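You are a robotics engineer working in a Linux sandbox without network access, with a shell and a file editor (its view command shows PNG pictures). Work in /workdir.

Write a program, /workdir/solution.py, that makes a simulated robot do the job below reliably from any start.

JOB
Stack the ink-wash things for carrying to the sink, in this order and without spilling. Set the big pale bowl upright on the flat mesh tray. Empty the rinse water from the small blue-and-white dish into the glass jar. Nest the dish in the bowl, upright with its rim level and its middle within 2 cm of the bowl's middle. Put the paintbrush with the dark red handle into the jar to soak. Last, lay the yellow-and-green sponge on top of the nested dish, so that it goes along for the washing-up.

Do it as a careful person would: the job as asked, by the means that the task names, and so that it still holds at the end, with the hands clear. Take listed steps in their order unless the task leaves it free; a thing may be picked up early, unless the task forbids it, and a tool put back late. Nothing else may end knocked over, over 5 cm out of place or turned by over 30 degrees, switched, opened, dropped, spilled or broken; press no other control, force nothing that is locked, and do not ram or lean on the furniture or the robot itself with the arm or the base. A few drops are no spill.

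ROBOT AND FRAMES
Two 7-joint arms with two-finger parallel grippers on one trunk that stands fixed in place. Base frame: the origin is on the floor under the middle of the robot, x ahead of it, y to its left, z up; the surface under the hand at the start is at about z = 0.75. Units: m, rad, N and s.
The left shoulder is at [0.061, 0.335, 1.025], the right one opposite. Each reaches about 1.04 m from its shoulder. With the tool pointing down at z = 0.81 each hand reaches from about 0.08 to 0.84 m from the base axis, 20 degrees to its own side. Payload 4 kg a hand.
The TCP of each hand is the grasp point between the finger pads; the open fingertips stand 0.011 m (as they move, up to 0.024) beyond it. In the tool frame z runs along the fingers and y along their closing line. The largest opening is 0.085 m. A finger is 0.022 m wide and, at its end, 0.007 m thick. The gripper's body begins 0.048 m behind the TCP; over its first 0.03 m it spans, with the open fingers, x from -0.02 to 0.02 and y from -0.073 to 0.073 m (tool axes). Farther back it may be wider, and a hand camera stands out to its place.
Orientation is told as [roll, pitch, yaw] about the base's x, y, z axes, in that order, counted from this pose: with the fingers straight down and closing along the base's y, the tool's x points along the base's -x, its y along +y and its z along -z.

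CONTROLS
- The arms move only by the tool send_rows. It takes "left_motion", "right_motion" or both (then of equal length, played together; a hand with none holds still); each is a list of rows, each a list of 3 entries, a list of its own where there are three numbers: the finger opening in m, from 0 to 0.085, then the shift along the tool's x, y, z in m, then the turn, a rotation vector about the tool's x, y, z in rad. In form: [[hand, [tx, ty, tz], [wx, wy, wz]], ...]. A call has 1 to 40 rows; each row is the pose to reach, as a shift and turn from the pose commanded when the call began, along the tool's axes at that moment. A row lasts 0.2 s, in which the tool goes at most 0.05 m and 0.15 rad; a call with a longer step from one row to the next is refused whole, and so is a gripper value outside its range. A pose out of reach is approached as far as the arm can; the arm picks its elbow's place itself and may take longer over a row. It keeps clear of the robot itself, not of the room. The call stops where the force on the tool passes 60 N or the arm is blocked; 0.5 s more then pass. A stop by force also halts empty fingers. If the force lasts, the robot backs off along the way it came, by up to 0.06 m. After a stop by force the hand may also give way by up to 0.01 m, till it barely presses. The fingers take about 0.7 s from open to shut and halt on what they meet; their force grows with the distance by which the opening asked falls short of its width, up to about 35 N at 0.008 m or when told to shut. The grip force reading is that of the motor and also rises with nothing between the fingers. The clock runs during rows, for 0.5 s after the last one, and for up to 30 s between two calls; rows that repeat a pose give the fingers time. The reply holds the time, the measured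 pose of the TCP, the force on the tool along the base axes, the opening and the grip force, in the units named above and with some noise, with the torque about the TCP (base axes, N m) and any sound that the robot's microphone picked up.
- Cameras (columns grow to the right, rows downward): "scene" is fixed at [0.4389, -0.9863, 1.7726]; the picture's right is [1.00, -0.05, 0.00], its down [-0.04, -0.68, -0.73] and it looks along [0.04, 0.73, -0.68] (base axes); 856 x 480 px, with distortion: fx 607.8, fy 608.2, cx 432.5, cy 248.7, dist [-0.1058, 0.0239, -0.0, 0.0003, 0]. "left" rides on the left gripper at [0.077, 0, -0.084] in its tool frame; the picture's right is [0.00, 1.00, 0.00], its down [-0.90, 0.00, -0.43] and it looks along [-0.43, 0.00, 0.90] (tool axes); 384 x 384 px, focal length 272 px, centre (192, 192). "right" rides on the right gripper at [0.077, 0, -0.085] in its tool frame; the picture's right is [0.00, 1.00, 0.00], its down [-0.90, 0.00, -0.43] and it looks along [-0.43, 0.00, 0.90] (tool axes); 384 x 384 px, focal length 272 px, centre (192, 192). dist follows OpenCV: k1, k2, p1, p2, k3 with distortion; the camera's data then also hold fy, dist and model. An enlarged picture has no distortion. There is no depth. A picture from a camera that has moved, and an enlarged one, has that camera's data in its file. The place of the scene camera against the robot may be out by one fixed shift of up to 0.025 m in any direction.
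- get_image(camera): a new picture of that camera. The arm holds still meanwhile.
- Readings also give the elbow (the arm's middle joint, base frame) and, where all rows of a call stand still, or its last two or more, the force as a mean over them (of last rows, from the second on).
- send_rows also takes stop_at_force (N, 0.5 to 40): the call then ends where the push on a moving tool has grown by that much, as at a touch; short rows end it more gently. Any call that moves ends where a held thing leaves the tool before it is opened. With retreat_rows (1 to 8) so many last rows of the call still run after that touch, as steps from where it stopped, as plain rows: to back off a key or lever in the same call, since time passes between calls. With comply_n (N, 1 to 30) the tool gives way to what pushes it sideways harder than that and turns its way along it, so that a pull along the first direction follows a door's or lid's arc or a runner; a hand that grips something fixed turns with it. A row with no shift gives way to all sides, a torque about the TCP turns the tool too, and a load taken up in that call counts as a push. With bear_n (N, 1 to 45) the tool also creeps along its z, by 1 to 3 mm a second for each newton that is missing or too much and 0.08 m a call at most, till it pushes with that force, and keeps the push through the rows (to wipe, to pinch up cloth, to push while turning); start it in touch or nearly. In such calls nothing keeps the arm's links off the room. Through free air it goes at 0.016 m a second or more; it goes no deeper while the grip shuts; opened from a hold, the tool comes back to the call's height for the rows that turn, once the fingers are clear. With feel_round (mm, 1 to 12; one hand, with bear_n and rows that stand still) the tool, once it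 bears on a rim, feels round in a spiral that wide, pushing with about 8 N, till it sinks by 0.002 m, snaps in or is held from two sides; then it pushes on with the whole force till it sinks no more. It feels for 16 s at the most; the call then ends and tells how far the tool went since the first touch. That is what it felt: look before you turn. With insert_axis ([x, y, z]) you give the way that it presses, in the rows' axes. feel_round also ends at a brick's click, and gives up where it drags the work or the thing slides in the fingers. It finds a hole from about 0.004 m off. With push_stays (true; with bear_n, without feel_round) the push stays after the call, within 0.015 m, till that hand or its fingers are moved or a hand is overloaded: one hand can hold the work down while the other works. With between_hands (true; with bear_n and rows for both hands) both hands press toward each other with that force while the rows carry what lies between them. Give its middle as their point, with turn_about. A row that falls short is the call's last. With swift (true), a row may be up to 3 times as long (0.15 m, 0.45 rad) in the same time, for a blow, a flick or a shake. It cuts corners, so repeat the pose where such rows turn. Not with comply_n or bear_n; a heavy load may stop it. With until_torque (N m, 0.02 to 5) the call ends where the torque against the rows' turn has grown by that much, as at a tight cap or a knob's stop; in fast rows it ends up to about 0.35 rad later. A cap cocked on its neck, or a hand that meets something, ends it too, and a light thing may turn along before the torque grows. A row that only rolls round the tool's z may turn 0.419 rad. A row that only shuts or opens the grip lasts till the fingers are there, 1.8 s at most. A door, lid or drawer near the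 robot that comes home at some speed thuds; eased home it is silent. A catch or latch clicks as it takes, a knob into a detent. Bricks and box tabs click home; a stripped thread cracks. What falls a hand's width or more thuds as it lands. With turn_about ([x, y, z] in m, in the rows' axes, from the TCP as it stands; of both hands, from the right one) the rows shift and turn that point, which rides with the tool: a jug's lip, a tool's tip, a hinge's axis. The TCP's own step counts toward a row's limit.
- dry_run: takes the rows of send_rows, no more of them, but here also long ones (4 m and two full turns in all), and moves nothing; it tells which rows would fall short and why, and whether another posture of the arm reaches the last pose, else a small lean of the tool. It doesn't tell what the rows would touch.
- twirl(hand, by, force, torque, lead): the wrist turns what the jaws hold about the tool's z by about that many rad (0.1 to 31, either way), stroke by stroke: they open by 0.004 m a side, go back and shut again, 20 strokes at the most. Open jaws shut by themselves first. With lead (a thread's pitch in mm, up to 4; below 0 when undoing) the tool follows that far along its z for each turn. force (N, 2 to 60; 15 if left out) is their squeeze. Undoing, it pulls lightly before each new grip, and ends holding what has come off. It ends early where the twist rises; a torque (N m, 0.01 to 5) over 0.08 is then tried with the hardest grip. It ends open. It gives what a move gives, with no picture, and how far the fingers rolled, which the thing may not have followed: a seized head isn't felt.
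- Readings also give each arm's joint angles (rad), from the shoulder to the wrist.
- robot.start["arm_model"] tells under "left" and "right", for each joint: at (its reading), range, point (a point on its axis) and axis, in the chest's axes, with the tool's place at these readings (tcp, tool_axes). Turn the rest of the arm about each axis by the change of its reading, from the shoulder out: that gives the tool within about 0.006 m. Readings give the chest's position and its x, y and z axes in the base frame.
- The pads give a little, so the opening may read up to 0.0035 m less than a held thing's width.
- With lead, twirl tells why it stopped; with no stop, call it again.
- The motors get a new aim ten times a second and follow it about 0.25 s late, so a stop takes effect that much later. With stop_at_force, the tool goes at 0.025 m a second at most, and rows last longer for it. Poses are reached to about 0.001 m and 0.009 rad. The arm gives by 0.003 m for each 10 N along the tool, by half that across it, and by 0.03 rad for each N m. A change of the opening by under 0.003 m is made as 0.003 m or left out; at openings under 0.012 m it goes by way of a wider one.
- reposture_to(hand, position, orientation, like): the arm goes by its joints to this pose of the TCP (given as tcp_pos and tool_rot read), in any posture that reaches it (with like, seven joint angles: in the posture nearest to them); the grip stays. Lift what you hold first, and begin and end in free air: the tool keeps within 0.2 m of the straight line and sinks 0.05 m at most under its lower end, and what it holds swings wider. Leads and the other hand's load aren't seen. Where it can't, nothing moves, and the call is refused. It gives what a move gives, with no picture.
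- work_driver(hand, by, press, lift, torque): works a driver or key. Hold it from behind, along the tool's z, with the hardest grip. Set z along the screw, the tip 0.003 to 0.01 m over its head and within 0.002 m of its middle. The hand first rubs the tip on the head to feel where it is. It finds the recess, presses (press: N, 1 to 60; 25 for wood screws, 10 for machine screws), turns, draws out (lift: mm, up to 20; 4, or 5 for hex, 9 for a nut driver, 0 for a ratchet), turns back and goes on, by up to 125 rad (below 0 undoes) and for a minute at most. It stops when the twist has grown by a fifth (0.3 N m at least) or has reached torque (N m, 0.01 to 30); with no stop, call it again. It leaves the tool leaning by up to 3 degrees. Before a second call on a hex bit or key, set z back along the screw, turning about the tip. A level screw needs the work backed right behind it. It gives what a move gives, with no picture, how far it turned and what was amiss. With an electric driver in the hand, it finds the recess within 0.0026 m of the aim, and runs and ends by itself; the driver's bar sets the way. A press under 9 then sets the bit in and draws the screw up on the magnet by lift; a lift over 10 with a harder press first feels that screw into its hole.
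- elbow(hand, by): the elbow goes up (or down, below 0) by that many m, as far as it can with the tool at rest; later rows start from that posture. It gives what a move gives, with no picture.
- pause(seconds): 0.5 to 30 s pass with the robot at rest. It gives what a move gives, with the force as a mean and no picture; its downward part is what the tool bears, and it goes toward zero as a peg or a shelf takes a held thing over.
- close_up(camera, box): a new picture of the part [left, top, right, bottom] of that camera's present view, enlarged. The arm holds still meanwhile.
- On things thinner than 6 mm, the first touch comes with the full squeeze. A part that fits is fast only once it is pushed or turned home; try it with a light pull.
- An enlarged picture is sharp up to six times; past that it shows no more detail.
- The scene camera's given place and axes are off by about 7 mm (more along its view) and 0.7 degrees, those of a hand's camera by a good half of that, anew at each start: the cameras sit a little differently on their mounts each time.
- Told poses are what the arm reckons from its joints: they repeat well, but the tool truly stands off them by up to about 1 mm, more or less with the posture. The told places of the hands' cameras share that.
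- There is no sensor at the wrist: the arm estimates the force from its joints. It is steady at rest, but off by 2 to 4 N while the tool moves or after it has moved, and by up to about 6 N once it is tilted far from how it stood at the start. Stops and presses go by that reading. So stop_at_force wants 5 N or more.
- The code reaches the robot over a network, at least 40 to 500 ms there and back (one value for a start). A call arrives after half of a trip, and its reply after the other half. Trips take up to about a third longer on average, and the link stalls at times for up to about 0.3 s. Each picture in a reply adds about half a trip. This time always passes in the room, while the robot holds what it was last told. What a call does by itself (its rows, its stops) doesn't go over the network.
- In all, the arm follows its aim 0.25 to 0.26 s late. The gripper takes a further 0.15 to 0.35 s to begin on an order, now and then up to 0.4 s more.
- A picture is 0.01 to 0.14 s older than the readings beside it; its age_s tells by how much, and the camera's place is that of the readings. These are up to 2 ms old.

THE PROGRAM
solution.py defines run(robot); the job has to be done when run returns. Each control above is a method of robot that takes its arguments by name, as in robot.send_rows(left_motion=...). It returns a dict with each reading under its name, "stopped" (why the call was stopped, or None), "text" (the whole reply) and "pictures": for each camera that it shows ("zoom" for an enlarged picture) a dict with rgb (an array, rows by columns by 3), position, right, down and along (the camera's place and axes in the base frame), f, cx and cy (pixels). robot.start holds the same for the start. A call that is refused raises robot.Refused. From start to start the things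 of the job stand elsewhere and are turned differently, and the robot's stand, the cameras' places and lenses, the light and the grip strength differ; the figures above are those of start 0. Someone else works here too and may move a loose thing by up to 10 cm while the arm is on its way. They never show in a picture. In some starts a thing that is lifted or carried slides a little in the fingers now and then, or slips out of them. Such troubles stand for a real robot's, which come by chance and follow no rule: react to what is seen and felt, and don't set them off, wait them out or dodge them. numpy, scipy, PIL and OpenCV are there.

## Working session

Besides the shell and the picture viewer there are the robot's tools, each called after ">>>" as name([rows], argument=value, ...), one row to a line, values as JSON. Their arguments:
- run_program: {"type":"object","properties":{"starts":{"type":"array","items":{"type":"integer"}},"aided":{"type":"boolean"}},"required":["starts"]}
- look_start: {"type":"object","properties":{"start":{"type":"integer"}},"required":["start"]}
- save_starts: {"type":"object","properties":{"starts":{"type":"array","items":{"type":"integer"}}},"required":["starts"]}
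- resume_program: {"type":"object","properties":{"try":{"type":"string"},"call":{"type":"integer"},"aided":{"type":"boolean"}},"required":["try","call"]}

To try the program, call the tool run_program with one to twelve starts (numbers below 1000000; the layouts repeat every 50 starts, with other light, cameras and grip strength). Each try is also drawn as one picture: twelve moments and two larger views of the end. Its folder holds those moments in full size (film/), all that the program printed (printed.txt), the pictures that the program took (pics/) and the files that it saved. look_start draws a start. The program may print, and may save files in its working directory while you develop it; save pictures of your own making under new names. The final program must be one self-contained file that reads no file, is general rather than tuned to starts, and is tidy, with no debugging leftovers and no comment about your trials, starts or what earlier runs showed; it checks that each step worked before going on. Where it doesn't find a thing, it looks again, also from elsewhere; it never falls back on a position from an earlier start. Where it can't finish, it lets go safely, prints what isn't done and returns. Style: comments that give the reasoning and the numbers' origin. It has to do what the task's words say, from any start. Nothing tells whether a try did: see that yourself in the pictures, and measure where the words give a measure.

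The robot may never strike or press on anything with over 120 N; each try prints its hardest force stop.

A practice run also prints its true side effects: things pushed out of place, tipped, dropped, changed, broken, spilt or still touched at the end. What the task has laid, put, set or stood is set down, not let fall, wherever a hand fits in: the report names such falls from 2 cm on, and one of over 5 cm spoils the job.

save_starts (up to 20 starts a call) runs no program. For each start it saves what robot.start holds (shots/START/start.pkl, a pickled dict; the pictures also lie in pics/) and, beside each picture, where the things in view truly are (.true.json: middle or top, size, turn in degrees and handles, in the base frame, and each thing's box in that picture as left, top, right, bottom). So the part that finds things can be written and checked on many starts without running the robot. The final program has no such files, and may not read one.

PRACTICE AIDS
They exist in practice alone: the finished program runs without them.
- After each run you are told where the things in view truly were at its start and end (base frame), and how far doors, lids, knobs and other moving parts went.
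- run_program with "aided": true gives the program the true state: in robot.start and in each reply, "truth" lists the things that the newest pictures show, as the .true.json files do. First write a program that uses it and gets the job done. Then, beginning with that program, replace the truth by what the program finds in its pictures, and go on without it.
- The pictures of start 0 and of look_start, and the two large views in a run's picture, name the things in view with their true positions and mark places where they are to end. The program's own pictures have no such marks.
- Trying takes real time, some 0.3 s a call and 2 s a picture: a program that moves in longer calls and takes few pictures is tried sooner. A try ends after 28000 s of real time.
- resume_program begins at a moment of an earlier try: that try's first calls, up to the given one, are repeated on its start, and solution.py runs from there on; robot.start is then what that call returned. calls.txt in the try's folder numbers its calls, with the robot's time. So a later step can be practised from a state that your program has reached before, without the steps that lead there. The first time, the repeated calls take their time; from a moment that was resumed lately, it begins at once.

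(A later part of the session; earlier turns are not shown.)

View /workdir/dev/m1.png

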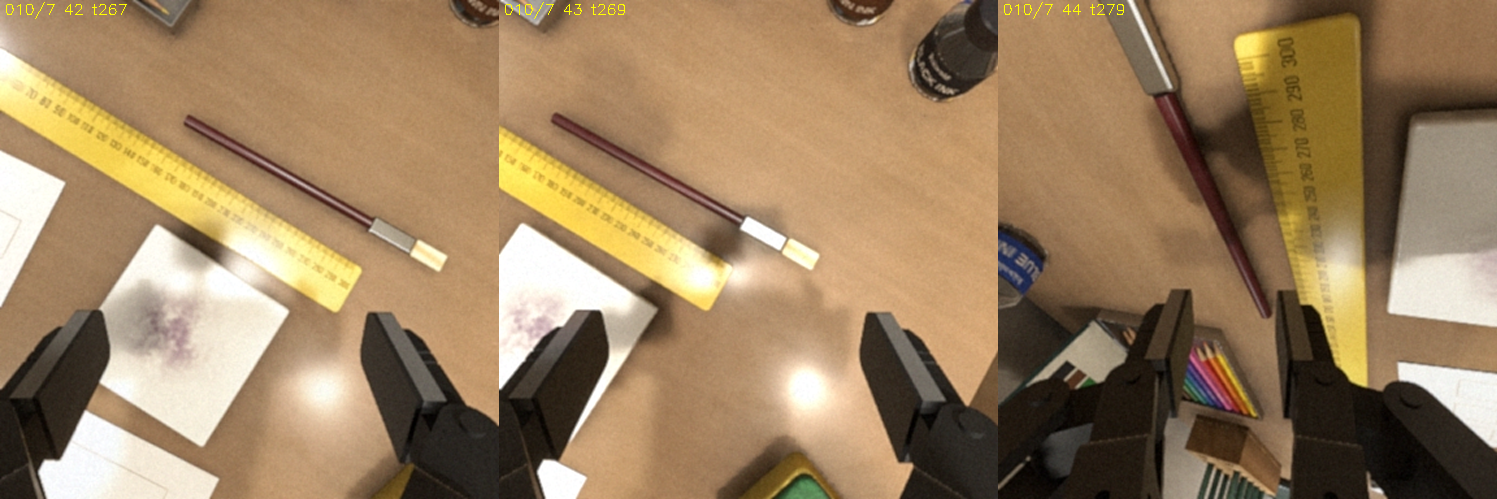

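```bash
cd /workdir; cat build.sh; wc -l src/*.py; cat src/a_head.py; cat src/c_motion.py
```

```text
#!/bin/bash
# ./build.sh [dev]
cd /workdir
cat src/a_head.py src/b_vision.py src/c_motion.py src/d_job.py > dev/plain.py
if [ "$1" = dev ]; then cat dev/plain.py dev/tail.py > solution.py; else cp dev/plain.py solution.py; fi
python -c "import ast,sys; ast.parse(open('solution.py').read())" && wc -l solution.py
  163 src/a_head.py
  362 src/b_vision.py
  396 src/c_motion.py
  415 src/d_job.py
 1336 total
"""Stack the ink-wash things for carrying to the sink.

1. The left hand sets the bowl on the mesh tray.
2. The right hand empties the dish into the jar.
3. The dish is nested in the bowl.
4. The right hand stands the brush in the jar.
5. The sponge is laid on the dish.

The tray lies on the robot's left, the dish and the sponge on its right, often further apart than
one arm reaches. So the right hand puts them down where the bowl stood, and the left hand takes
them from there.

Things are found by their outlines in the hand cameras' pictures. Each is measured again just
before it is gripped, in the hand before it is put down, and where it lies after the hand has left.
Units are m, rad, N and s; places are in the base frame unless said otherwise.
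"""
import itertools
from dataclasses import dataclass, replace

import cv2
import numpy as np
from scipy.optimize import least_squares
from scipy.spatial.transform import Rotation

# ------------------------------------------------------------------------------------------------
# Measures. Those of the things were taken from close-up pictures; those of the robot come from
# its description and its arm model.
# ------------------------------------------------------------------------------------------------
TABLE = 0.75
BOWL_RADIUS, BOWL_HEIGHT, BOWL_FLOOR = 0.079, 0.051, 0.004
BOWL_WALL, BOWL_FLARE = 0.005, 0.2          # the wall's thickness, and how far it leans outward
TRAY_LENGTH, TRAY_WIDTH, TRAY_HEIGHT = 0.150, 0.090, 0.017
DISH_RADIUS, DISH_HEIGHT = 0.0375, 0.027
JAR_RIM, JAR_RADIUS, JAR_HEIGHT, JAR_FLOOR = 0.0327, 0.037, 0.095, 0.004
BRUSH_LENGTH, HANDLE_LENGTH, HANDLE_RADIUS = 0.190, 0.137, 0.004
SPONGE_LENGTH, SPONGE_WIDTH, SPONGE_HEIGHT = 0.090, 0.060, 0.032
# Outer walls from the rim down: radius, height above the rim.
BOWL_PROFILE = np.array([(0.080, 0), (0.075, -0.025), (0.066, -0.042), (0.050, -BOWL_HEIGHT)])
DISH_PROFILE = np.array([(DISH_RADIUS, 0), (0.036, -0.009), (0.033, -0.019), (0.029, -0.024),
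                         (0.022, -DISH_HEIGHT), (0, -DISH_HEIGHT)])

OPEN = 0.085
WRIST = 0.3095               # from the TCP back to the wrist's bending joint
UPPER_ARM, FOREARM = 0.4208, 0.3143
SHOULDER = {"left": np.array([0.06, 0.33, 1.025]), "right": np.array([0.06, -0.33, 1.025])}
FINGERS_DOWN = np.diag([-1.0, 1.0, -1.0])    # the tool's axes at roll = pitch = yaw = 0
ORIGIN = np.zeros(3)
X, Y, Z = np.eye(3)


class Trouble(Exception):
    """Something did not go as planned; the step may be tried again."""


def require(condition, complaint):
    if not condition:
        raise Trouble(complaint)


# ------------------------------------------------------------------------------------------------
# Geometry
# ------------------------------------------------------------------------------------------------
def turn(vector):
    return Rotation.from_rotvec(vector).as_matrix()


def turn_vector(matrix):
    return Rotation.from_matrix(matrix).as_rotvec()


def heading(angle):
    return np.array([np.cos(angle), np.sin(angle), 0.0])


def bearing(vector):
    return np.arctan2(vector[1], vector[0])


def apart(a, b):
    """Distance seen from above."""
    return np.hypot(a[0] - b[0], a[1] - b[1])


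def at_height(point, z):
    return np.array([point[0], point[1], z])


@dataclass
class Pose:
    """A place p and axes R (as columns). pose @ other chains them; pose(points) maps points."""
    p: np.ndarray
    R: np.ndarray

    def __call__(self, points):
        return points @ self.R.T + self.p

    def __matmul__(self, other):
        return Pose(self(other.p), self.R @ other.R)

    def inverse(self):
        return Pose(-self.R.T @ self.p, self.R.T)

    def nudged(self, step):
        """Shifted by step[:3] and turned by step[3:], along its own axes."""
        return self @ Pose(step[:3], turn(step[3:]))

    def step_to(self, other):
        change = self.inverse() @ other
        return np.r_[change.p, turn_vector(change.R)]

    def gap_to(self, other):
        """The distance and the angle between two poses."""
        return np.linalg.norm(self.step_to(other).reshape(2, 3), axis=1)

    def shifted(self, by):
        return Pose(self.p + by, self.R)

    def backed_off(self, by):
        return self.shifted(-by * self.R[:, 2])

    @property
    def tilt(self):
        return np.arccos(np.clip(self.R[2, 2], -1, 1))


def level(point, yaw=0.0):
    return Pose(np.array(point, float), turn(yaw * Z))


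def tool_axes(pitch, roll=0.0):
    """Fingers down and closing along y, with the camera on the side of +x; a pitch lifts the
    camera's side."""
    return turn(roll * X) @ turn(-pitch * Y) @ np.diag([1.0, -1.0, -1.0])


def turns(count):
    return np.linspace(0, 2 * np.pi, count, endpoint=False)


def box(x, y, z):
    return np.array(list(itertools.product(x, y, z)), float)


def revolved(profile):
    return np.array([radius * heading(a) + z * Z for radius, z in profile for a in turns(24)])


def finger_hulls(opening):
    """Convex parts of the fingers in the tool frame, a little too large. The tips stand 0.024
    beyond the TCP when shut and swing back to 0.011 on links 0.057 long."""
    inner = opening / 2 - 0.002
    tip = 0.026 - 0.057 + np.sqrt(0.057 ** 2 - (opening / 2 - 0.006) ** 2)
    root = box((-0.017, 0.017), (inner, inner + 0.026), (tip - 0.042,))
    pad = np.vstack([box((-0.013, 0.016), (inner, inner + 0.014), (tip,)), root])
    links = np.vstack([root, box((-0.022, 0.022), (0.0, 0.075), (-0.07,))])
    return [part * (1, side, 1) for part in (pad, links) for side in (1, -1)]


# Points on the rest of the hand, in the tool frame: palm and wrist, camera, and the box opposite.
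HAND_BODY = np.vstack([
    revolved([(0.046, -z) for z in (0.08, 0.13, 0.18, 0.24, 0.30)])[::2],
    box((0.06, 0.097), (-0.022, 0, 0.022), (-0.065, -0.11, -0.16)),
    box((-0.062,), (-0.028, 0, 0.028), (-0.072, -0.125))])


# ------------------------------------------------------------------------------------------------
# Room to move: the arm's joints, and what stands on the table
# ------------------------------------------------------------------------------------------------
def arm_posture(side, tool):
    """The seven joint angles for a pose of the tool, with the elbow up."""
    span = tool(-WRIST * Z) - SHOULDER[side]
    length, way, fingers = np.linalg.norm(span), bearing(span), tool.R[:, 2]

    def corner(a, b):
        return np.arccos(np.clip((a * a + length ** 2 - b * b) / (2 * a * length), -1, 1))

    def angle(a, b, about):
        return np.arctan2(np.linalg.det([a, b, about]), a @ b)

    upper = np.arcsin(span[2] / length) + corner(UPPER_ARM, FOREARM)
    lower = np.arcsin(span[2] / length) - corner(FOREARM, UPPER_ARM)
    forearm = np.cos(lower) * heading(way) + np.sin(lower) * Z
    hinge = np.cross(forearm, fingers)
    sense = 1 if side == "left" else -1       # the arms' turning joints count opposite ways
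    return np.array([-sense * way, np.pi / 2 - upper, 0, upper - lower,
                     sense * angle(heading(way + np.pi / 2), hinge, forearm),
                     np.arccos(np.clip(forearm @ fingers, -1, 1)),
                     sense * angle(hinge, -tool.R[:, 1], fingers)])


def strain(side, tool):
    """How awkward a pose is for the arm: 0 well inside its range, about 1 at an end of it, and
    far more beyond. Each margin is divided by as much of it as is comfortable."""
    joints, wrist = arm_posture(side, tool), tool(-WRIST * Z)
    length = np.linalg.norm(wrist - SHOULDER[side])
    margins = np.array([
        (UPPER_ARM + FOREARM - 0.002 - length) / 0.05,
        (length - 0.26) / 0.08,                       # the elbow bends by 2.53 at most
        (joints[1] + 0.45) / 0.9,                     # an upright upper arm lets the shoulder spin
        (joints[5] - 0.1) / 0.6,                      # a straight wrist does the same to the hand
        (2.0 - joints[5]) / 0.3,
        (2.4 - abs(joints[4])) / 0.9,
        (2.9 - abs(joints[6])) / 1.0,
        (min(apart(point, post) for point in (wrist, tool.p)      # the trunk and the arms' feet
             for post in (ORIGIN, *SHOULDER.values())) - 0.13) / 0.08])
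    return (np.maximum(1 - margins, 0) ** 2).sum() + 30 * np.maximum(-margins, 0).sum()


# Bottles and boxes stand along the table's far edge, and a higher table on the robot's right.
CLUTTER = [box((0.97, 1.2), (-1, 1), (0.90,)), box((0.45, 1.2), (-1, -0.48), (0.88,))]
# Cards, pens and a sketchbook up to 0.021 thick lie about. Whatever travels passes over them.
CRUISE = TABLE + 0.03
SAG = 0.02      # how far a load can slide down before it leaves the pads


class Terrain:
    """A map of the heights of the things that the hand must not touch."""
    CELL = 0.005

    def __init__(self, hulls):
        self.tops = {0: np.zeros((240, 400), np.float32)}     # by how far the things are widened
        for hull in sorted(CLUTTER + hulls, key=lambda hull: hull[:, 2].max()):
            corners = cv2.convexHull(self.cells(hull)[:, ::-1].astype(np.int32))
            cv2.fillConvexPoly(self.tops[0], corners, float(hull[:, 2].max()))

    def cells(self, points):
        cells = np.round((points[:, :2] - (0, -1)) / self.CELL).astype(int)
        return np.clip(cells, 0, np.subtract(self.tops[0].shape, 1))

    def depth(self, points, margin):
        """How far the points have to rise to pass everything within `margin` of them."""
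        if margin not in self.tops:
            size = 2 * round(margin / self.CELL) + 1
            disc = cv2.getStructuringElement(cv2.MORPH_ELLIPSE, (size, size))
            self.tops[margin] = cv2.dilate(self.tops[0], disc)
        tops = self.tops[margin][tuple(self.cells(points).T)]
        return (tops + min(margin, 0.015) - points[:, 2]).max()

    def crowding(self, points):
        """A cost on the scale of `strain` for coming near things."""
        return sum(cost * (self.depth(points, margin) > 0)
                   for margin, cost in ((0.005, 4), (0.015, 1.5), (0.03, 0.5), (0.05, 0.2)))


# ------------------------------------------------------------------------------------------------
# Grips
# ------------------------------------------------------------------------------------------------
@dataclass(eq=False)
class Grip:
    """A way to hold a thing. In the thing's frame the fingers close along y."""
    shape: Shape
    poses: list         # of (cost, pose of the tool in the thing's frame)
    like_turns: int     # how many turns of the thing about its z serve equally well
    ready: float        # the opening on the way in and out
    shut: float         # the opening asked for to hold it
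    least: float        # the opening reads more than this while it is held
    watched: bool       # whether the camera sees enough of it there to tell if it slides


def grip_pose(point, pitch, roll=0.0, skew=0.0, depth=0.0):
    """A pose with the TCP `depth` beyond the point."""
    return Pose(np.array(point, float), turn(skew * Z) @ tool_axes(pitch, roll)).backed_off(-depth)


# The bowl is too wide for the hand, so its wall is pinched, with the pads along the wall's slope.
BOWL_GRIP = Grip(BOWL, [
    (4 * pitch ** 2,
     grip_pose(s * (BOWL_RADIUS - BOWL_WALL / 2) * Y, pitch, -s * BOWL_FLARE, depth=0.007))
    for s in (1, -1) for pitch in (0, 0.25)],
    like_turns=24, ready=0.035, shut=0.0, least=0.002, watched=False)
# The dish is taken across, with its rim on the middle of the pads. A hand that leans can later
# be turned so that its wrist is nearer to the shoulder or further from it, as the arm needs.
DISH_GRIP = Grip(DISH, [(pitch - 0.25, grip_pose(-0.004 * Z, pitch)) for pitch in (0.25, 0.4)],
                 like_turns=24, ready=OPEN, shut=0.06, least=0.068, watched=True)
# For pouring the hand starts leaning back, so that it ends above the level and clear of the table.
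POURING_GRIP = replace(DISH_GRIP, poses=[(0, grip_pose(-0.004 * Z, 0.45))])
# The brush is pinched with the very tips, 0.055 from its end, so that the fingers stay above the
# jar. Roll and skew are for a brush that is otherwise out of reach: a roll lifts one fingertip,
# beyond 0.32 over the handle's middle, and skewed fingers swing the brush round as they shut.
TIPS = 0.022      # from the TCP to where the shut fingertips pinch
BRUSH_GRIP = Grip(BRUSH, [
    (3 * (pitch - 0.25) ** 2 + 20 * roll ** 2 + 4 * abs(skew) + 20 * abs(x + 0.04),
     grip_pose(x * X, pitch, roll, skew, -TIPS))
    for x in (-0.04, -0.06, -0.02) for pitch in (-0.45, -0.25, 0, 0.25, 0.45)
    for roll in np.linspace(-0.32, 0.32, 17) for skew in (0, -0.3, 0.3, -0.6, 0.6)],
    like_turns=1, ready=0.03, shut=0.0, least=0.003, watched=False)
# The sponge is squashed by a fifth of its width. It gives so readily that the opening tells
# nothing of whether it is there.
SPONGE_GRIP = Grip(SPONGE, [
    (2 * (pitch - 0.2) ** 2 + 10 * roll ** 2,
     grip_pose((0.015 * abs(roll) - 0.006) * Z, pitch, roll))
    for pitch in (-0.4, -0.2, 0.2, 0.4, 0.55) for roll in np.linspace(-0.4, 0.4, 9)],
    like_turns=2, ready=OPEN, shut=0.046, least=0.0, watched=True)


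# ------------------------------------------------------------------------------------------------
# A hand
# ------------------------------------------------------------------------------------------------
# Paces, as the longest shift and turn of a row (0.2 s).
BRISK, CAREFUL, BRIMFUL, SLOW = (0.045, 0.11), (0.025, 0.09), (0.012, 0.05), (0.004, 0.02)
TOUCH = 5     # the least stop force that the noise of the force reading allows


class Hand:
    """One arm with its gripper and camera."""

    def __init__(self, robot, side):
        self.robot, self.side = robot, side
        self.read(robot.start)
        self.asked = OPEN
        self.grip = None                     # how it holds a thing
        self.source = None                   # where it picked that thing up
        self.as_taken = self.in_hand = None  # the thing's pose in the tool frame, then and now
        self.sees_load = False               # whether the latest view showed it there
        self.avoid = []                      # poses that the arm has failed to reach
        picture = robot.start["pictures"][side]
        self.told_mount = self.mount = self.pose.inverse() @ told_pose(picture)
        self.table_colour = np.median(picture["rgb"], axis=(0, 1))
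        self.sight = self.view(picture)      # the latest view, for the part of it that is free
        # At rest it stands high up, in front of its own shoulder and out of the other's way.
        outward = np.sign(SHOULDER[side][1])
        self.resting = Pose(np.array([0.46, 0.47 * outward, 1.03]), tool_axes(0.1))

    def read(self, reply):
        axes = Rotation.from_euler("xyz", reply[f"{self.side}_tool_rot"]).as_matrix()
        self.pose = Pose(np.array(reply[f"{self.side}_tcp_pos"]), axes @ FINGERS_DOWN)
        self.opening = reply[f"{self.side}_opening"]
        self.joints = np.array(reply[f"{self.side}_joint angles"])

    @property
    def load(self):
        """The pose of the held thing."""
        return self.pose @ self.in_hand

    def holding_at(self, poses):
        """The poses of the tool that put the held thing at these poses."""
        return [pose @ self.in_hand.inverse() for pose in poses]

    def points(self, opening):
        """Points on the hand and its load, in the tool frame."""
        load = [self.in_hand(self.grip.shape.hull)] if self.grip else []
        return np.vstack([HAND_BODY, *finger_hulls(opening), *load])

    # Seeing

    def snap(self):
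        return self.robot.get_image(camera=self.side)["pictures"][self.side]

    def view(self, picture):
        """The view in a picture, without the fingers. The picture's own data say best where the
        tool stood, since the arm still settles a little after a move."""
        self.pose = told_pose(picture) @ self.told_mount.inverse()
        view = View(picture, self.pose @ self.mount, self.table_colour)
        for hull in finger_hulls(self.opening):
            view.hide(self.pose(hull))
        return view

    def look(self):
        """A new view. A held thing is measured in it, and then left out of it."""
        self.sight = view = self.view(self.snap())
        if self.grip:
            if self.opening < self.grip.least:
                raise Slipped(self)
            self.sees_load = self.grip.watched and self.measure_load(view)
            view.hide(self.load(self.grip.shape.hull))
        return view

    def measure_load(self, view):
        """Note how the held thing sits in the fingers; says whether it was seen. It has most
        likely stayed as it was, so another place has to fit the better the further off it is,
        above all upward. A change under 4 mm is within the error of one view."""
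        was, taken = self.load, self.pose @ self.as_taken
        sightings = [fit([view], self.grip.shape, was.shifted(-drop * Z), IN_HAND, (0.005, 0.003))
                     for drop in (0, SAG / 2, SAG)]
        found = max(sightings, key=lambda sighting: sighting.worth - (
            6 * was.gap_to(sighting.pose)[0] + 15 * max(sighting.pose.p[2] - was.p[2], 0)))
        seen = found.match > 0.5 and taken.gap_to(found.pose)[0] < SAG + 0.004
        if seen and was.gap_to(found.pose)[0] > 0.004:
            self.in_hand = self.pose.inverse() @ found.pose
        return seen

    def calibrate(self, pictures):
        """Learn the table's colour and the camera's true place from pictures of the table."""
        self.table_colour = np.median([picture["rgb"][:192] for picture in pictures], axis=(0, 1, 2))
        # The camera sits some 4 mm off its told place. The open fingers show by how much: they
        # stay put in all pictures, while the mean blurs whatever lies behind them.
        mean = dict(pictures[0], rgb=np.mean([picture["rgb"] for picture in pictures], axis=0))
        view = View(mean, self.told_mount, self.table_colour)
        for shift in itertools.product((0, -0.006, 0.006), repeat=3):
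            found = fit([view], PADS, level(shift), np.array([0.01, 0.01, 0.01, 0, 0, 0]),
                        (0.008, 0.006, 0.004, 0.002))
            if found.match > 0.75:
                self.mount = found.pose.inverse() @ self.told_mount
                return
        raise Trouble(f"the {self.side} camera does not see its fingers clearly")

    def would_see(self, tool, points):
        """The share of the points that would be in view with the tool at another pose."""
        same_view = self.sight.pose @ (tool @ self.mount).inverse()
        return self.sight.sample(same_view(points)[None])[1].mean()

    # Choosing

    def choose(self, options, terrain, opening):
        """The index of the best option. Each is a cost and the poses that the tool has to take."""
        points, best, least = self.points(opening), None, 20
        for index, (cost, poses) in sorted(enumerate(options), key=lambda option: option[1][0]):
            if cost < least:
                cost += max(strain(self.side, pose) for pose in poses)
            if cost < least:
                cost += max(terrain.crowding(pose(points))
                            + 4 * (pose(HAND_BODY)[:, 2].min() < CRUISE) for pose in poses)
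                cost += 0.1 * abs(arm_posture(self.side, poses[0])[6] - self.joints[6])
                cost += 2 * sum((pose.gap_to(bad) < (0.04, 0.4)).all()
                                for pose in poses for bad in self.avoid)
            if cost < least:
                best, least = index, cost
        require(best is not None, f"the {self.side} hand cannot get there")
        return best

    def viewpoints(self, point, height, terrain, spread=0.0):
        """Two poses, `spread` apart, from which the camera sees a point from about that height,
        in the freest part of its picture. A load stays level; an empty hand looks straight down,
        or aslant where the arm is too short for that."""
        if self.grip:
            ray = self.mount.R @ self.sight.pose.R.T @ self.sight.freest_ray()
            axes, slants = self.in_hand.R.T, (0,)
        else:
            axes, slants = tool_axes(0.28), (0, 0.2, 0.4)
            ray = axes.T @ -Z
        outward = heading(bearing(point - SHOULDER[self.side]))
        options = []
        for yaw, slant, extra in itertools.product(turns(24), slants, (0, 0.05)):
            R = turn(slant * np.cross(outward, Z)) @ turn(yaw * Z) @ axes
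            tool = Pose(point - R @ (self.mount.p + ray * (height + extra) / -(axes @ ray)[2]), R)
            options.append((3 * slant + 10 * extra,
                            [tool.shifted(s * spread / 2 * R[:, 1]) for s in (-1, 1)]))
        return options[self.choose(options, terrain, self.asked)][1]

    # Moving

    def rows(self, poses):
        steps = [self.pose.step_to(pose) for pose in poses]
        return {f"{self.side}_motion": [[self.asked, step[:3].tolist(), step[3:].tolist()]
                                        for step in steps]}

    def check_reach(self, poses):
        """Ask the robot, before a move that must not end halfway."""
        if "fall short" in self.robot.dry_run(**self.rows(poses))["text"]:
            self.avoid.append(poses[0])
            raise Trouble(f"the {self.side} arm would fall short")

    def follow(self, poses, pace, **stops):
        """Move through the poses, starting and ending gently. Says whether a touch ended it."""

        def efforts(path):
            return np.cumsum([0] + [max(*a.gap_to(b) / pace, 1e-6)
                                    for a, b in itertools.pairwise(path)])

        # Easing takes half as many rows again, so 25 rows' worth fit into a call of 40.
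        goal, calls = poses[-1], int(efforts([self.pose] + poses)[-1] / 23) + 1
        for calls_left in range(calls, 0, -1):
            path = [self.pose] + poses
            effort = efforts(path)
            share = min(effort[-1] / calls_left, 25)
            u = np.linspace(0, 1, int(1.5 * share) + 3)[1:]
            marks = np.interp(share * u * u * (3 - 2 * u), effort, range(len(path)))
            stages = []
            for mark in [*marks, marks[-1]]:
                i = min(int(mark), len(path) - 2)
                stages.append(path[i].nudged((mark - i) * path[i].step_to(path[i + 1])))
            reply = self.robot.send_rows(**self.rows(stages), **stops)
            self.read(reply)
            if reply["stopped"]:
                if self.grip and "left the tool" in reply["stopped"]:
                    raise Slipped(self)
                require(stops, f"the {self.side} hand was stopped: {reply['stopped']}")
                return True
            poses = poses[int(marks[-1]):] or [goal]
        if (self.pose.gap_to(goal) > (0.008, 0.05)).any():
            self.avoid.append(goal)
            raise Trouble(f"the {self.side} arm fell short")
        return False

    def travel(self, goal, terrain, pace=BRISK):
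        """Go to a pose, over whatever is in the way. A level load stays level."""
        pivot = self.in_hand if self.grip else level(ORIGIN)
        start, end = self.pose @ pivot, goal @ pivot
        change = end.R @ start.R.T
        yaw = np.arctan2(change[1, 0] - change[0, 1], change[0, 0] + change[1, 1])
        lean = turn_vector(turn(-yaw * Z) @ change)
        # The hand turns the short or the long way round, as its last joint allows; it may turn
        # early or late, and bend its way toward the middle of the arm's range.
        middle = (start.p + end.p) / 2 - SHOULDER[self.side]
        inward = 0.5 * heading(bearing(middle)) - at_height(middle, 0)
        shares, routes = np.linspace(0, 1, 31), []
        ways = yaw, yaw - 2 * np.pi * np.sign(yaw)
        for way, haste, bend in itertools.product(ways, (0, -1, 1), (0, 0.3, 0.7)):
            cost = 0.1 * abs(way) + 0.2 * abs(haste) + bend
            if all(cost < other[0] for other in routes):
                route = [Pose(start.p + u * (end.p - start.p) + 4 * u * (1 - u) * bend * inward,
                              turn(v * way * Z) @ turn(v * lean) @ start.R) @ pivot.inverse()
                         for u, v in zip(shares, shares + haste * shares * (1 - shares))]
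                rolls = [self.joints[6]] + [arm_posture(self.side, pose)[6] for pose in route]
                cost += 100 * (abs(np.unwrap(rolls)[-1]) > np.pi)
                routes.append((cost + max(strain(self.side, pose) for pose in route), route, way))
        _, route, swing = min(routes, key=lambda option: option[0])
        # An empty hand goes straight, and gives things a wide berth. A load stays low for as
        # long as it can, so that it doesn't fall far if it slips.
        points = self.points(max(self.asked, self.opening))
        margin, sag, dip = 0.06, 0, np.zeros(len(route))
        if self.grip:
            heights = start.p[2] + shares * (end.p[2] - start.p[2])
            margin, sag, dip[1:-1] = 0.03, SAG / 2, (heights - heights.min())[1:-1]
        need = np.array([max(terrain.depth(pose(points), margin) + sag,
                             CRUISE - pose(points)[:, 2].min(), -down)
                         for pose, down in zip(route, dip)])
        lift = (need - 0.5 * np.abs(shares - shares[:, None])).max(1)     # ramps, not steps
        route = [pose.shifted(up * Z) for pose, up in zip(route, lift)] + [goal]
        for leg in np.array_split(route, int(abs(swing) / 1.5) + 1):
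            self.follow(list(leg), pace)
            self.untwist(terrain)

    def untwist(self, terrain):
        """Rows that turn the hand twist the upper arm as well, till the elbow hangs sideways and
        the shoulder runs into its stop. Raising the elbow undoes that, unless the upper arm
        stands upright; then it takes a swing by the joints, and room for that."""
        if abs(self.joints[2]) > 0.5:
            self.read(self.robot.elbow(hand=self.side, by=0.3))
        points = self.pose(self.points(self.opening))
        roomy = terrain.depth(points, 0.12) < -0.05 and points[:, 2].min() > CRUISE + 0.05
        if (abs(self.joints[2]) > 0.7 or self.joints[5] < 0) and roomy and not self.grip:
            self.swing_to(self.pose)

    def swing_to(self, pose):
        """Go by the joints to a pose well above the table, into the posture of `arm_posture`."""
        self.read(self.robot.reposture_to(
            hand=self.side, position=pose.p.tolist(), like=arm_posture(self.side, pose).tolist(),
            orientation=Rotation.from_matrix(pose.R @ FINGERS_DOWN).as_euler("xyz").tolist()))

    def rest(self, terrain):
        if self.pose.gap_to(self.resting)[0] > 0.02:
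            self.travel(self.resting, terrain)

    def set_fingers(self, opening):
        self.asked = opening
        self.read(self.robot.send_rows(**self.rows([self.pose] * 3)))

    def let_go(self):
        grip, self.grip = self.grip, None
        self.set_fingers(grip.ready)
        self.follow([self.pose.backed_off(0.06)], CAREFUL)
        self.asked = OPEN


class Slipped(Trouble):
    def __init__(self, hand):
        super().__init__(f"the {hand.grip.shape.name} is not in the {hand.side} hand")
        self.hand = hand
```

```bash
cd /workdir; cat src/d_job.py
```

```text
# ------------------------------------------------------------------------------------------------
# Ways into the jar, in a frame at the middle of its rim
# ------------------------------------------------------------------------------------------------
def pouring_pose(tilt):
    """The pose of the dish, tipped toward +x. Some water clings to its wall down to the foot,
    0.025 behind the lip; so the lip is 0.01 past the jar's middle while water runs. The dish is
    as low as it can be, 0.007 from the middle of the jar's rim."""
    rim = np.array([JAR_RIM * heading(a) for a in turns(72)])
    wall = np.vstack([np.linspace(a, b, 8) for a, b in itertools.pairwise(DISH_PROFILE)])
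    ahead = np.interp(tilt, (1.1, 1.6), (0.01, 0.004))
    for height in np.arange(0.04, 0.007, -0.0005):
        dish = Pose(np.array([ahead, 0, height]), turn(tilt * Y)) @ level(-DISH_RADIUS * X)
        x, y, z = dish.inverse()(rim).T
        if np.hypot(np.hypot(x, y)[:, None] - wall[:, 0], z[:, None] - wall[:, 1]).min() < 0.007:
            break
    return dish


# The dish's wall flares, so it is past the level, and drains, well before a tilt of 1.8.
POURING = [pouring_pose(tilt) for tilt in np.linspace(0, 1.8, 19)]


def brush_pose(tip_x, tip_z, degrees):
    tip = Pose(np.array([tip_x, 0, tip_z]), turn(np.radians(degrees) * Y))
    return tip @ level(-BRUSH_LENGTH / 2 * X)


# The brush waits nearly level over the jar, where the camera has the rim in view. Its tip goes in
# at the middle and then toward the far wall, while the handle stays 0.005 off the rim. Let go
# there, it only has to lean over from 65 to 57 degrees, where the jar's width stops it.
DIPPING = [brush_pose(0.10, 0.03, 20), brush_pose(0, 0.03, 65), brush_pose(0, -0.005, 65),
           brush_pose(0.02, JAR_FLOOR + 0.004 - JAR_HEIGHT, 65)]
SOAKING = brush_pose(0.031, JAR_FLOOR + 0.002 - JAR_HEIGHT, 57)


# ------------------------------------------------------------------------------------------------
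# The job
# ------------------------------------------------------------------------------------------------
# Points of the table that each hand looks at when it doesn't know where a thing is. From 0.4
# above, a picture covers at least 0.17 round each; together they cover what the arm can reach.
LOOKOUTS = {"left": ((0.40, 0.12), (0.40, 0.42), (0.42, -0.08), (0.60, 0.25), (0.45, 0.60)),
            "right": ((0.40, -0.22), (0.70, -0.22), (0.36, -0.38), (0.40, 0.02), (0.80, -0.05),
                      (0.62, -0.38), (0.88, -0.30), (0.55, 0.20))}
HIGH, CLOSE = 0.40, 0.23      # heights of the camera for finding and for measuring
MOVED = 0.12                  # how far a thing may have been moved, with a little to spare
TRIES = 5


class Job:
    def __init__(self, robot):
        self.robot = robot
        self.left, self.right = Hand(robot, "left"), Hand(robot, "right")
        self.places = {}      # the last known poses of the things that are not in a hand
        self.relay = None     # where the bowl stood: there the right hand puts things for the left
        self.steps = {"set the bowl on the tray": self.set_bowl,
                      "empty the dish into the jar": self.empty_dish,
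                      "nest the dish in the bowl": self.nest_dish,
                      "put the brush into the jar": self.soak_brush,
                      "lay the sponge on the dish": self.lay_sponge}
        self.done = dict.fromkeys(self.steps.values(), False)
        self.views = {}       # each hand's first views of the table

    def terrain(self, without=None):
        """The things on the table, but for those at the place where the hand has its work."""
        return Terrain([pose(shape.hull) for shape, pose in self.places.items()
                        if without is None or apart(pose.p, without.p) > 0.045])

    # Finding things

    def mask(self, view, shape):
        """Leave out the jar, whose rim is much like the dish's, and the bowl over the tray."""
        other = {DISH: JAR, TRAY: BOWL}.get(shape)
        if other in self.places:
            view.hide(self.places[other](other.hull))
        return view

    def look_down(self, hand, point):
        """Bring the camera high over a point of the table."""
        terrain = self.terrain()
        hand.travel(hand.viewpoints(at_height(point, TABLE), HIGH, terrain)[0], terrain,
                    CAREFUL if hand.grip else BRISK)

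    def survey(self):
        """Get the arms into good postures, calibrate their cameras and find the things roughly."""
        for hand in (self.left, self.right):
            if hand.side not in self.views:
                hand.swing_to(hand.resting)
                pictures = [self.robot.start["pictures"][hand.side]]
                for point in LOOKOUTS[hand.side][:2]:
                    self.look_down(hand, point)
                    pictures.append(hand.snap())
                hand.calibrate(pictures)
                self.views[hand.side] = [hand.view(picture) for picture in pictures][1:]
                hand.rest(self.terrain())
        left, right = self.views["left"], self.views["right"]
        for shape, views in ((JAR, right), (DISH, right + left[:1]), (BRUSH, right),
                             (SPONGE, right), (BOWL, left), (TRAY, left)):
            found = best_of(spot(self.mask(view, shape), shape, around(view.pose.p, 0.3))
                            for view in views)
            if found.worth > 0.65:
                self.places[shape] = found.pose
        if JAR not in self.places:       # it is the one tall thing that a hand could run into
            self.locate(self.right, JAR)

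    def guesses(self, hand, shape):
        """Places at which to look for a thing closely, the likeliest first."""
        lookouts = LOOKOUTS[hand.side]
        if shape in self.places:
            lookouts = (self.places[shape].p, *lookouts)
            yield self.places[shape].p
        for point in lookouts:
            self.look_down(hand, point)
            found = spot(self.mask(hand.look(), shape), shape, around(point, 0.25))
            if found.worth > 0.55:
                yield found.pose.p

    def locate(self, hand, shape):
        """Find a thing and measure its pose from two places 0.08 apart. Gives the two views."""
        (self.right if hand is self.left else self.left).rest(self.terrain())
        pace = BRIMFUL if hand.grip else BRISK
        for guess in self.guesses(hand, shape):
            for _ in range(3):
                terrain = self.terrain()
                first, second = hand.viewpoints(guess, CLOSE, terrain, 0.08)
                hand.travel(first, terrain, pace)
                views = [self.mask(hand.look(), shape)]
                found = spot(views[0], shape, around(guess, MOVED))
                if found.worth < 0.4:
                    break
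                centred, guess = apart(found.pose.p, guess) < 0.03, found.pose.p
                if centred:
                    hand.follow([second], pace)
                    views.append(self.mask(hand.look(), shape))
                    found = fit(views, shape, found.pose, TWO_VIEWS, (0.012, 0.007, 0.004, 0.003))
                    if found.match > 0.65 and found.shown > 0.4:
                        self.places[shape] = found.pose
                        return views
                elif found.worth > 0.6:
                    self.places[shape] = found.pose
        raise Trouble(f"the {shape.name} is not to be found")

    def confirm(self, view, shape):
        """Whether a thing is still where it was; if so, its place is refined by this view."""
        place = self.places[shape]
        found = fit([view], shape, place, IN_PLACE, (0.005, 0.003))
        there = found.match > 0.5 and found.shown > 0.1 and apart(found.pose.p, place.p) < 0.008
        if there:
            self.places[shape] = found.pose
        return there

    # Taking and putting

    def take(self, hand, grip):
        """Find a thing, grip it and lift it a little."""
        if hand.grip:
            return
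        shape = grip.shape
        self.locate(hand, shape)
        place = self.places[shape]
        if place.p[2] < TABLE + shape.height + 0.008:      # the table is a better gauge than sight
            place = level(at_height(place.p, TABLE + shape.height), bearing(place.R[:, 0]))
        ways = [(cost, place @ level(ORIGIN, yaw), pose)
                for yaw in turns(grip.like_turns) for cost, pose in grip.poses]
        options = [(cost, [(frame @ pose).backed_off(0.05), frame @ pose])
                   for cost, frame, pose in ways]
        _, self.places[shape], pose = ways[hand.choose(options, self.terrain(place), grip.ready)]
        hand.asked = grip.ready
        hand.travel((self.places[shape] @ pose).backed_off(0.05), self.terrain())
        require(self.confirm(hand.look(), shape), f"the {shape.name} is no longer where it was")

        place = self.places[shape]
        tool = place @ pose
        if shape is BRUSH:
            # The tips have to be right on the table. They go the last of the way nearly shut,
            # since they reach further as they close, and then lean on it by 1.5 mm (5 N).
            hand.follow([tool.backed_off(0.006)], SLOW, stop_at_force=TOUCH)
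            hand.set_fingers(0.014)
            hand.follow([hand.pose.shifted(-0.012 * Z)], SLOW, stop_at_force=TOUCH)
            hand.follow([hand.pose.shifted(-0.0015 * Z)], SLOW)
            pinch, skew = pose(TIPS * Z), bearing(pose.R[:, 1]) + np.pi / 2
            place = place @ level(pinch, skew) @ level(-pinch)      # in line with the pads
        else:
            hand.follow([tool], SLOW, stop_at_force=TOUCH + 3)
        require(hand.pose.gap_to(tool)[0] < 0.008, f"something is in the way of the {shape.name}")
        hand.set_fingers(grip.shut)
        require(hand.opening > grip.least, f"the fingers missed the {shape.name}")
        hand.grip, hand.source = grip, self.places.pop(shape)
        hand.as_taken = hand.in_hand = hand.pose.inverse() @ place
        hand.follow([hand.pose.shifted((SAG + 0.012) * Z)], BRIMFUL)
        hand.look()
        if shape is SPONGE and not hand.sees_load:
            self.set_down(hand, place)
            raise Trouble("the sponge has not come along")

    def bring(self, hand, target, poses, pace=CAREFUL):
        """Carry the held thing to a target, and check there that the target hasn't been moved.
        `poses` are those that the thing is to take, from the one in which it waits on, in a frame
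        on the table under the target. That frame may be turned at will. Gives the poses in the
        base frame."""
        outline = np.vstack([stretch.points for stretch in target.outline])
        for _ in range(3):
            place = self.places[target]
            options = []
            for yaw in turns(24):
                frame = level(at_height(place.p, TABLE), yaw)
                tools = hand.holding_at([frame @ pose for pose in poses])
                unseen = max(0.3 - hand.would_see(tools[0], place(outline)), 0)
                options.append((10 * unseen, tools))
            index = hand.choose(options, self.terrain(place), hand.opening)
            hand.travel(options[index][1][0], self.terrain(), pace)
            if self.confirm(hand.look(), target):
                frame = level(at_height(self.places[target].p, TABLE), turns(24)[index])
                return [frame @ pose for pose in poses]
            self.locate(hand, target)
        raise Trouble(f"the {target.name} is not where it was seen")

    def set_down(self, hand, place):
        """Lower the held thing at `place` till it stands, and let it go. A touch that comes early
        may be the force reading's noise, so it has to come twice; one that comes earlier than a
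        slide in the fingers explains is on the wrong thing. The sponge is too soft to be felt."""
        shape = hand.grip.shape
        over = Pose(at_height(place.p, max(hand.load.p[2], place.p[2] + 0.01)), place.R)
        hand.follow(hand.holding_at([over]), BRIMFUL)
        goal = hand.holding_at([place.shifted((-0.002 if shape is SPONGE else -0.03) * Z)])
        for leeway in (0.006, 0.006 + SAG):
            hand.follow(goal, SLOW, stop_at_force=TOUCH)
            if hand.load.p[2] - place.p[2] < leeway:
                self.places[shape] = place
                hand.let_go()
                return
        raise Trouble(f"something is in the way of the {shape.name}")

    def set_on(self, hand, support, floor):
        """Set the held thing on the middle of another, with its foot at the height `floor`."""
        poses = [level((z - TABLE + hand.grip.shape.height) * Z)
                 for z in (self.places[support].p[2] + SAG + 0.005, floor)]
        self.set_down(hand, self.bring(hand, support, poses)[1])

    def set_aside(self, hand, middle):
        """Set the held thing on the table near `middle`, where a thing stood before; so there is
        room for it, unless another has been moved there."""
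        z = TABLE + hand.grip.shape.height
        places = [(20 * shift, level(at_height(middle + shift * heading(way), z), yaw))
                  for shift, count in ((0, 1), (0.03, 6), (0.09, 6)) for way in turns(count)
                  for yaw in turns(24)]
        options = [(cost, hand.holding_at([place.shifted(0.03 * Z), place]))
                   for cost, place in places]
        index = hand.choose(options, self.terrain(), hand.grip.ready)
        hand.travel(options[index][1][0], self.terrain(), CAREFUL)
        hand.look()
        self.set_down(hand, places[index][1])

    def take_with_left(self, grip):
        """Get a thing into the left hand, with the right hand's help if it lies too far off."""
        place = self.places.get(grip.shape)
        near = place and place.p[1] > -0.15 and apart(place.p, SHOULDER["left"]) < 0.7
        if not self.left.grip and (self.right.grip or not near):
            self.take(self.right, grip)
            self.set_aside(self.right, self.relay)
        self.take(self.left, grip)

    # Checking

    def inspect_stack(self):
        """Look at the bowl and at what lies in it, and note which steps that shows to be done.
        The pictures give heights to about 2 mm and tilts to about a degree."""
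        views = self.locate(self.left, BOWL)
        bowl = self.places[BOWL]
        on_tray = TABLE + TRAY_HEIGHT + BOWL_HEIGHT
        self.done[self.set_bowl] = bowl.tilt < 0.06 and abs(bowl.p[2] - on_tray) < 0.005

        def lies_on(shape, floor, off_middle, tilt):
            z = bowl.p[2] - BOWL_HEIGHT + floor + shape.height
            found = best_of(fit(views, shape, pose, TWO_VIEWS, (0.012, 0.007, 0.004, 0.003))
                            for pose in search(views[0], shape, around(bowl.p, 0.05), z))
            if found.worth < 0.55:
                return False
            self.places[shape] = found.pose
            return (apart(found.pose.p, bowl.p) < off_middle and found.pose.tilt < tilt
                    and abs(found.pose.p[2] - z) < 0.007)

        # The sponge hides the dish, but it only lies at that height if the dish is under it.
        covered = lies_on(SPONGE, BOWL_FLOOR + DISH_HEIGHT, 0.02, 0.15)
        self.done[self.lay_sponge] = covered
        if not covered and not (SPONGE in self.places and apart(self.places[SPONGE].p, bowl.p) < 0.06):
            self.done[self.nest_dish] = lies_on(DISH, BOWL_FLOOR, 0.015, 0.08)

    def inspect_jar(self):
        """Look at the jar, and note whether the brush leans in it, toward whichever side."""
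        views = self.locate(self.right, JAR)
        rim = at_height(self.places[JAR].p, TABLE + JAR_HEIGHT)
        found = best_of(fit(views, BRUSH, level(rim, yaw) @ SOAKING,
                            np.array([0.005, 0.005, 0.005, 0, 0.1, 0.1]), (0.012, 0.007, 0.004))
                        for yaw in turns(18))
        self.done[self.soak_brush] = found.worth > 0.55 and apart(found.pose.p, rim) < JAR_RIM
        if self.done[self.soak_brush]:
            self.places[BRUSH] = found.pose

    # The steps

    def set_bowl(self):
        if self.relay is None:
            self.survey()
            self.locate(self.left, TRAY)
            self.take(self.left, BOWL_GRIP)
            self.relay = self.left.source.p
        self.take(self.left, BOWL_GRIP)
        self.set_on(self.left, TRAY, TABLE + TRAY_HEIGHT)
        self.inspect_stack()

    def empty_dish(self):
        hand = self.right
        if not hand.grip:
            self.locate(hand, JAR)
        self.take(hand, POURING_GRIP)
        poses = [pose.shifted(JAR_HEIGHT * Z) for pose in [POURING[0].shifted(SAG * Z)] + POURING]
        poses = self.bring(hand, JAR, poses, BRIMFUL)[1:]
        hand.check_reach(hand.holding_at(poses))
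        hand.follow(hand.holding_at(poses[:1]), BRIMFUL)
        hand.look()
        try:
            # A trickle would creep along the dish's underside and miss the jar. So the dish is
            # tipped in one go, at 0.5 rad a second, and then held for the last drops.
            hand.follow(hand.holding_at(poses), (CAREFUL[0], 0.11))
            hand.read(self.robot.pause(seconds=3))
            hand.look()
            self.done[self.empty_dish] = hand.load.tilt > 1.6
        finally:
            if hand.opening > POURING_GRIP.least:
                back = [pose for pose in poses[::-1] if pose.tilt < hand.load.tilt]
                hand.follow(hand.holding_at(back or poses[:1]), CAREFUL)
        hand.look()

    def nest_dish(self):
        self.take_with_left(DISH_GRIP)
        self.set_on(self.left, BOWL, BOWL_INSIDE)
        self.inspect_stack()

    def soak_brush(self):
        hand = self.right
        if not hand.grip:
            self.inspect_jar()       # a brush that slipped from the fingers may have fallen in
            if self.done[self.soak_brush]:
                return
        self.take(hand, BRUSH_GRIP)
        poses = self.bring(hand, JAR, [pose.shifted(JAR_HEIGHT * Z) for pose in DIPPING])
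        _, over, entry, deep = hand.holding_at(poses)
        hand.check_reach([over, entry, deep])
        hand.follow([over], CAREFUL)
        hand.follow([entry, deep], SLOW, stop_at_force=TOUCH + 3)
        # A brush that has slid in the fingers meets the jar's floor that much sooner.
        if hand.pose.gap_to(deep)[0] > SAG + 0.005:
            hand.follow([entry, over] if hand.pose.p[2] < entry.p[2] else [over], SLOW)
            raise Trouble("the brush has met something on its way into the jar")
        self.places[BRUSH] = hand.load
        hand.let_go()
        self.inspect_jar()

    def lay_sponge(self):
        self.take_with_left(SPONGE_GRIP)
        self.set_on(self.left, BOWL, BOWL_INSIDE + DISH_HEIGHT)
        self.inspect_stack()

    # Trouble

    def recover(self, trouble):
        """Note where a lost thing has probably landed, and get the hands clear."""
        if isinstance(trouble, Slipped):
            hand, shape = trouble.hand, trouble.hand.grip.shape
            self.places[shape] = level(at_height(hand.load.p, TABLE + shape.height))
            hand.grip = None
        for hand in (self.left, self.right):
            if hand.grip:
                rise = max(TABLE + JAR_HEIGHT + 0.015 - hand.load(hand.grip.shape.hull)[:, 2].min(), 0)
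                hand.follow([hand.pose.shifted(rise * Z)], BRIMFUL)
                hand.look()
            elif hand.pose.p[2] < 0.95:
                hand.set_fingers(max(hand.asked, 0.03))
                hand.follow([hand.pose.backed_off(0.05)], CAREFUL)
                hand.asked = OPEN

    def attempt(self, action):
        """Do something; after trouble, get clear so that it can be tried again."""
        trouble = None
        for _ in range(3):
            try:
                self.recover(trouble) if trouble else action()
                return
            except (Trouble, self.robot.Refused) as error:
                print(f"Trouble: {error}")
                trouble = error

    def put_back(self, hand):
        if hand.grip:
            self.set_aside(hand, hand.source.p)
        hand.rest(self.terrain())

    def run(self):
        """Do the first step that isn't done, till all are done or one has failed too often."""
        tries = dict.fromkeys(self.done, 0)
        while step := next((step for step in self.done if not self.done[step]), None):
            tries[step] += 1
            if tries[step] > TRIES:
                break
            self.attempt(step)
        for hand in (self.left, self.right) * 2:
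            self.attempt(lambda: self.put_back(hand))
        undone = [name for name, step in self.steps.items() if not self.done[step]]
        print("Not done: " + "; ".join(undone) if undone else "All done.")


def run(robot):
    Job(robot).run()
```

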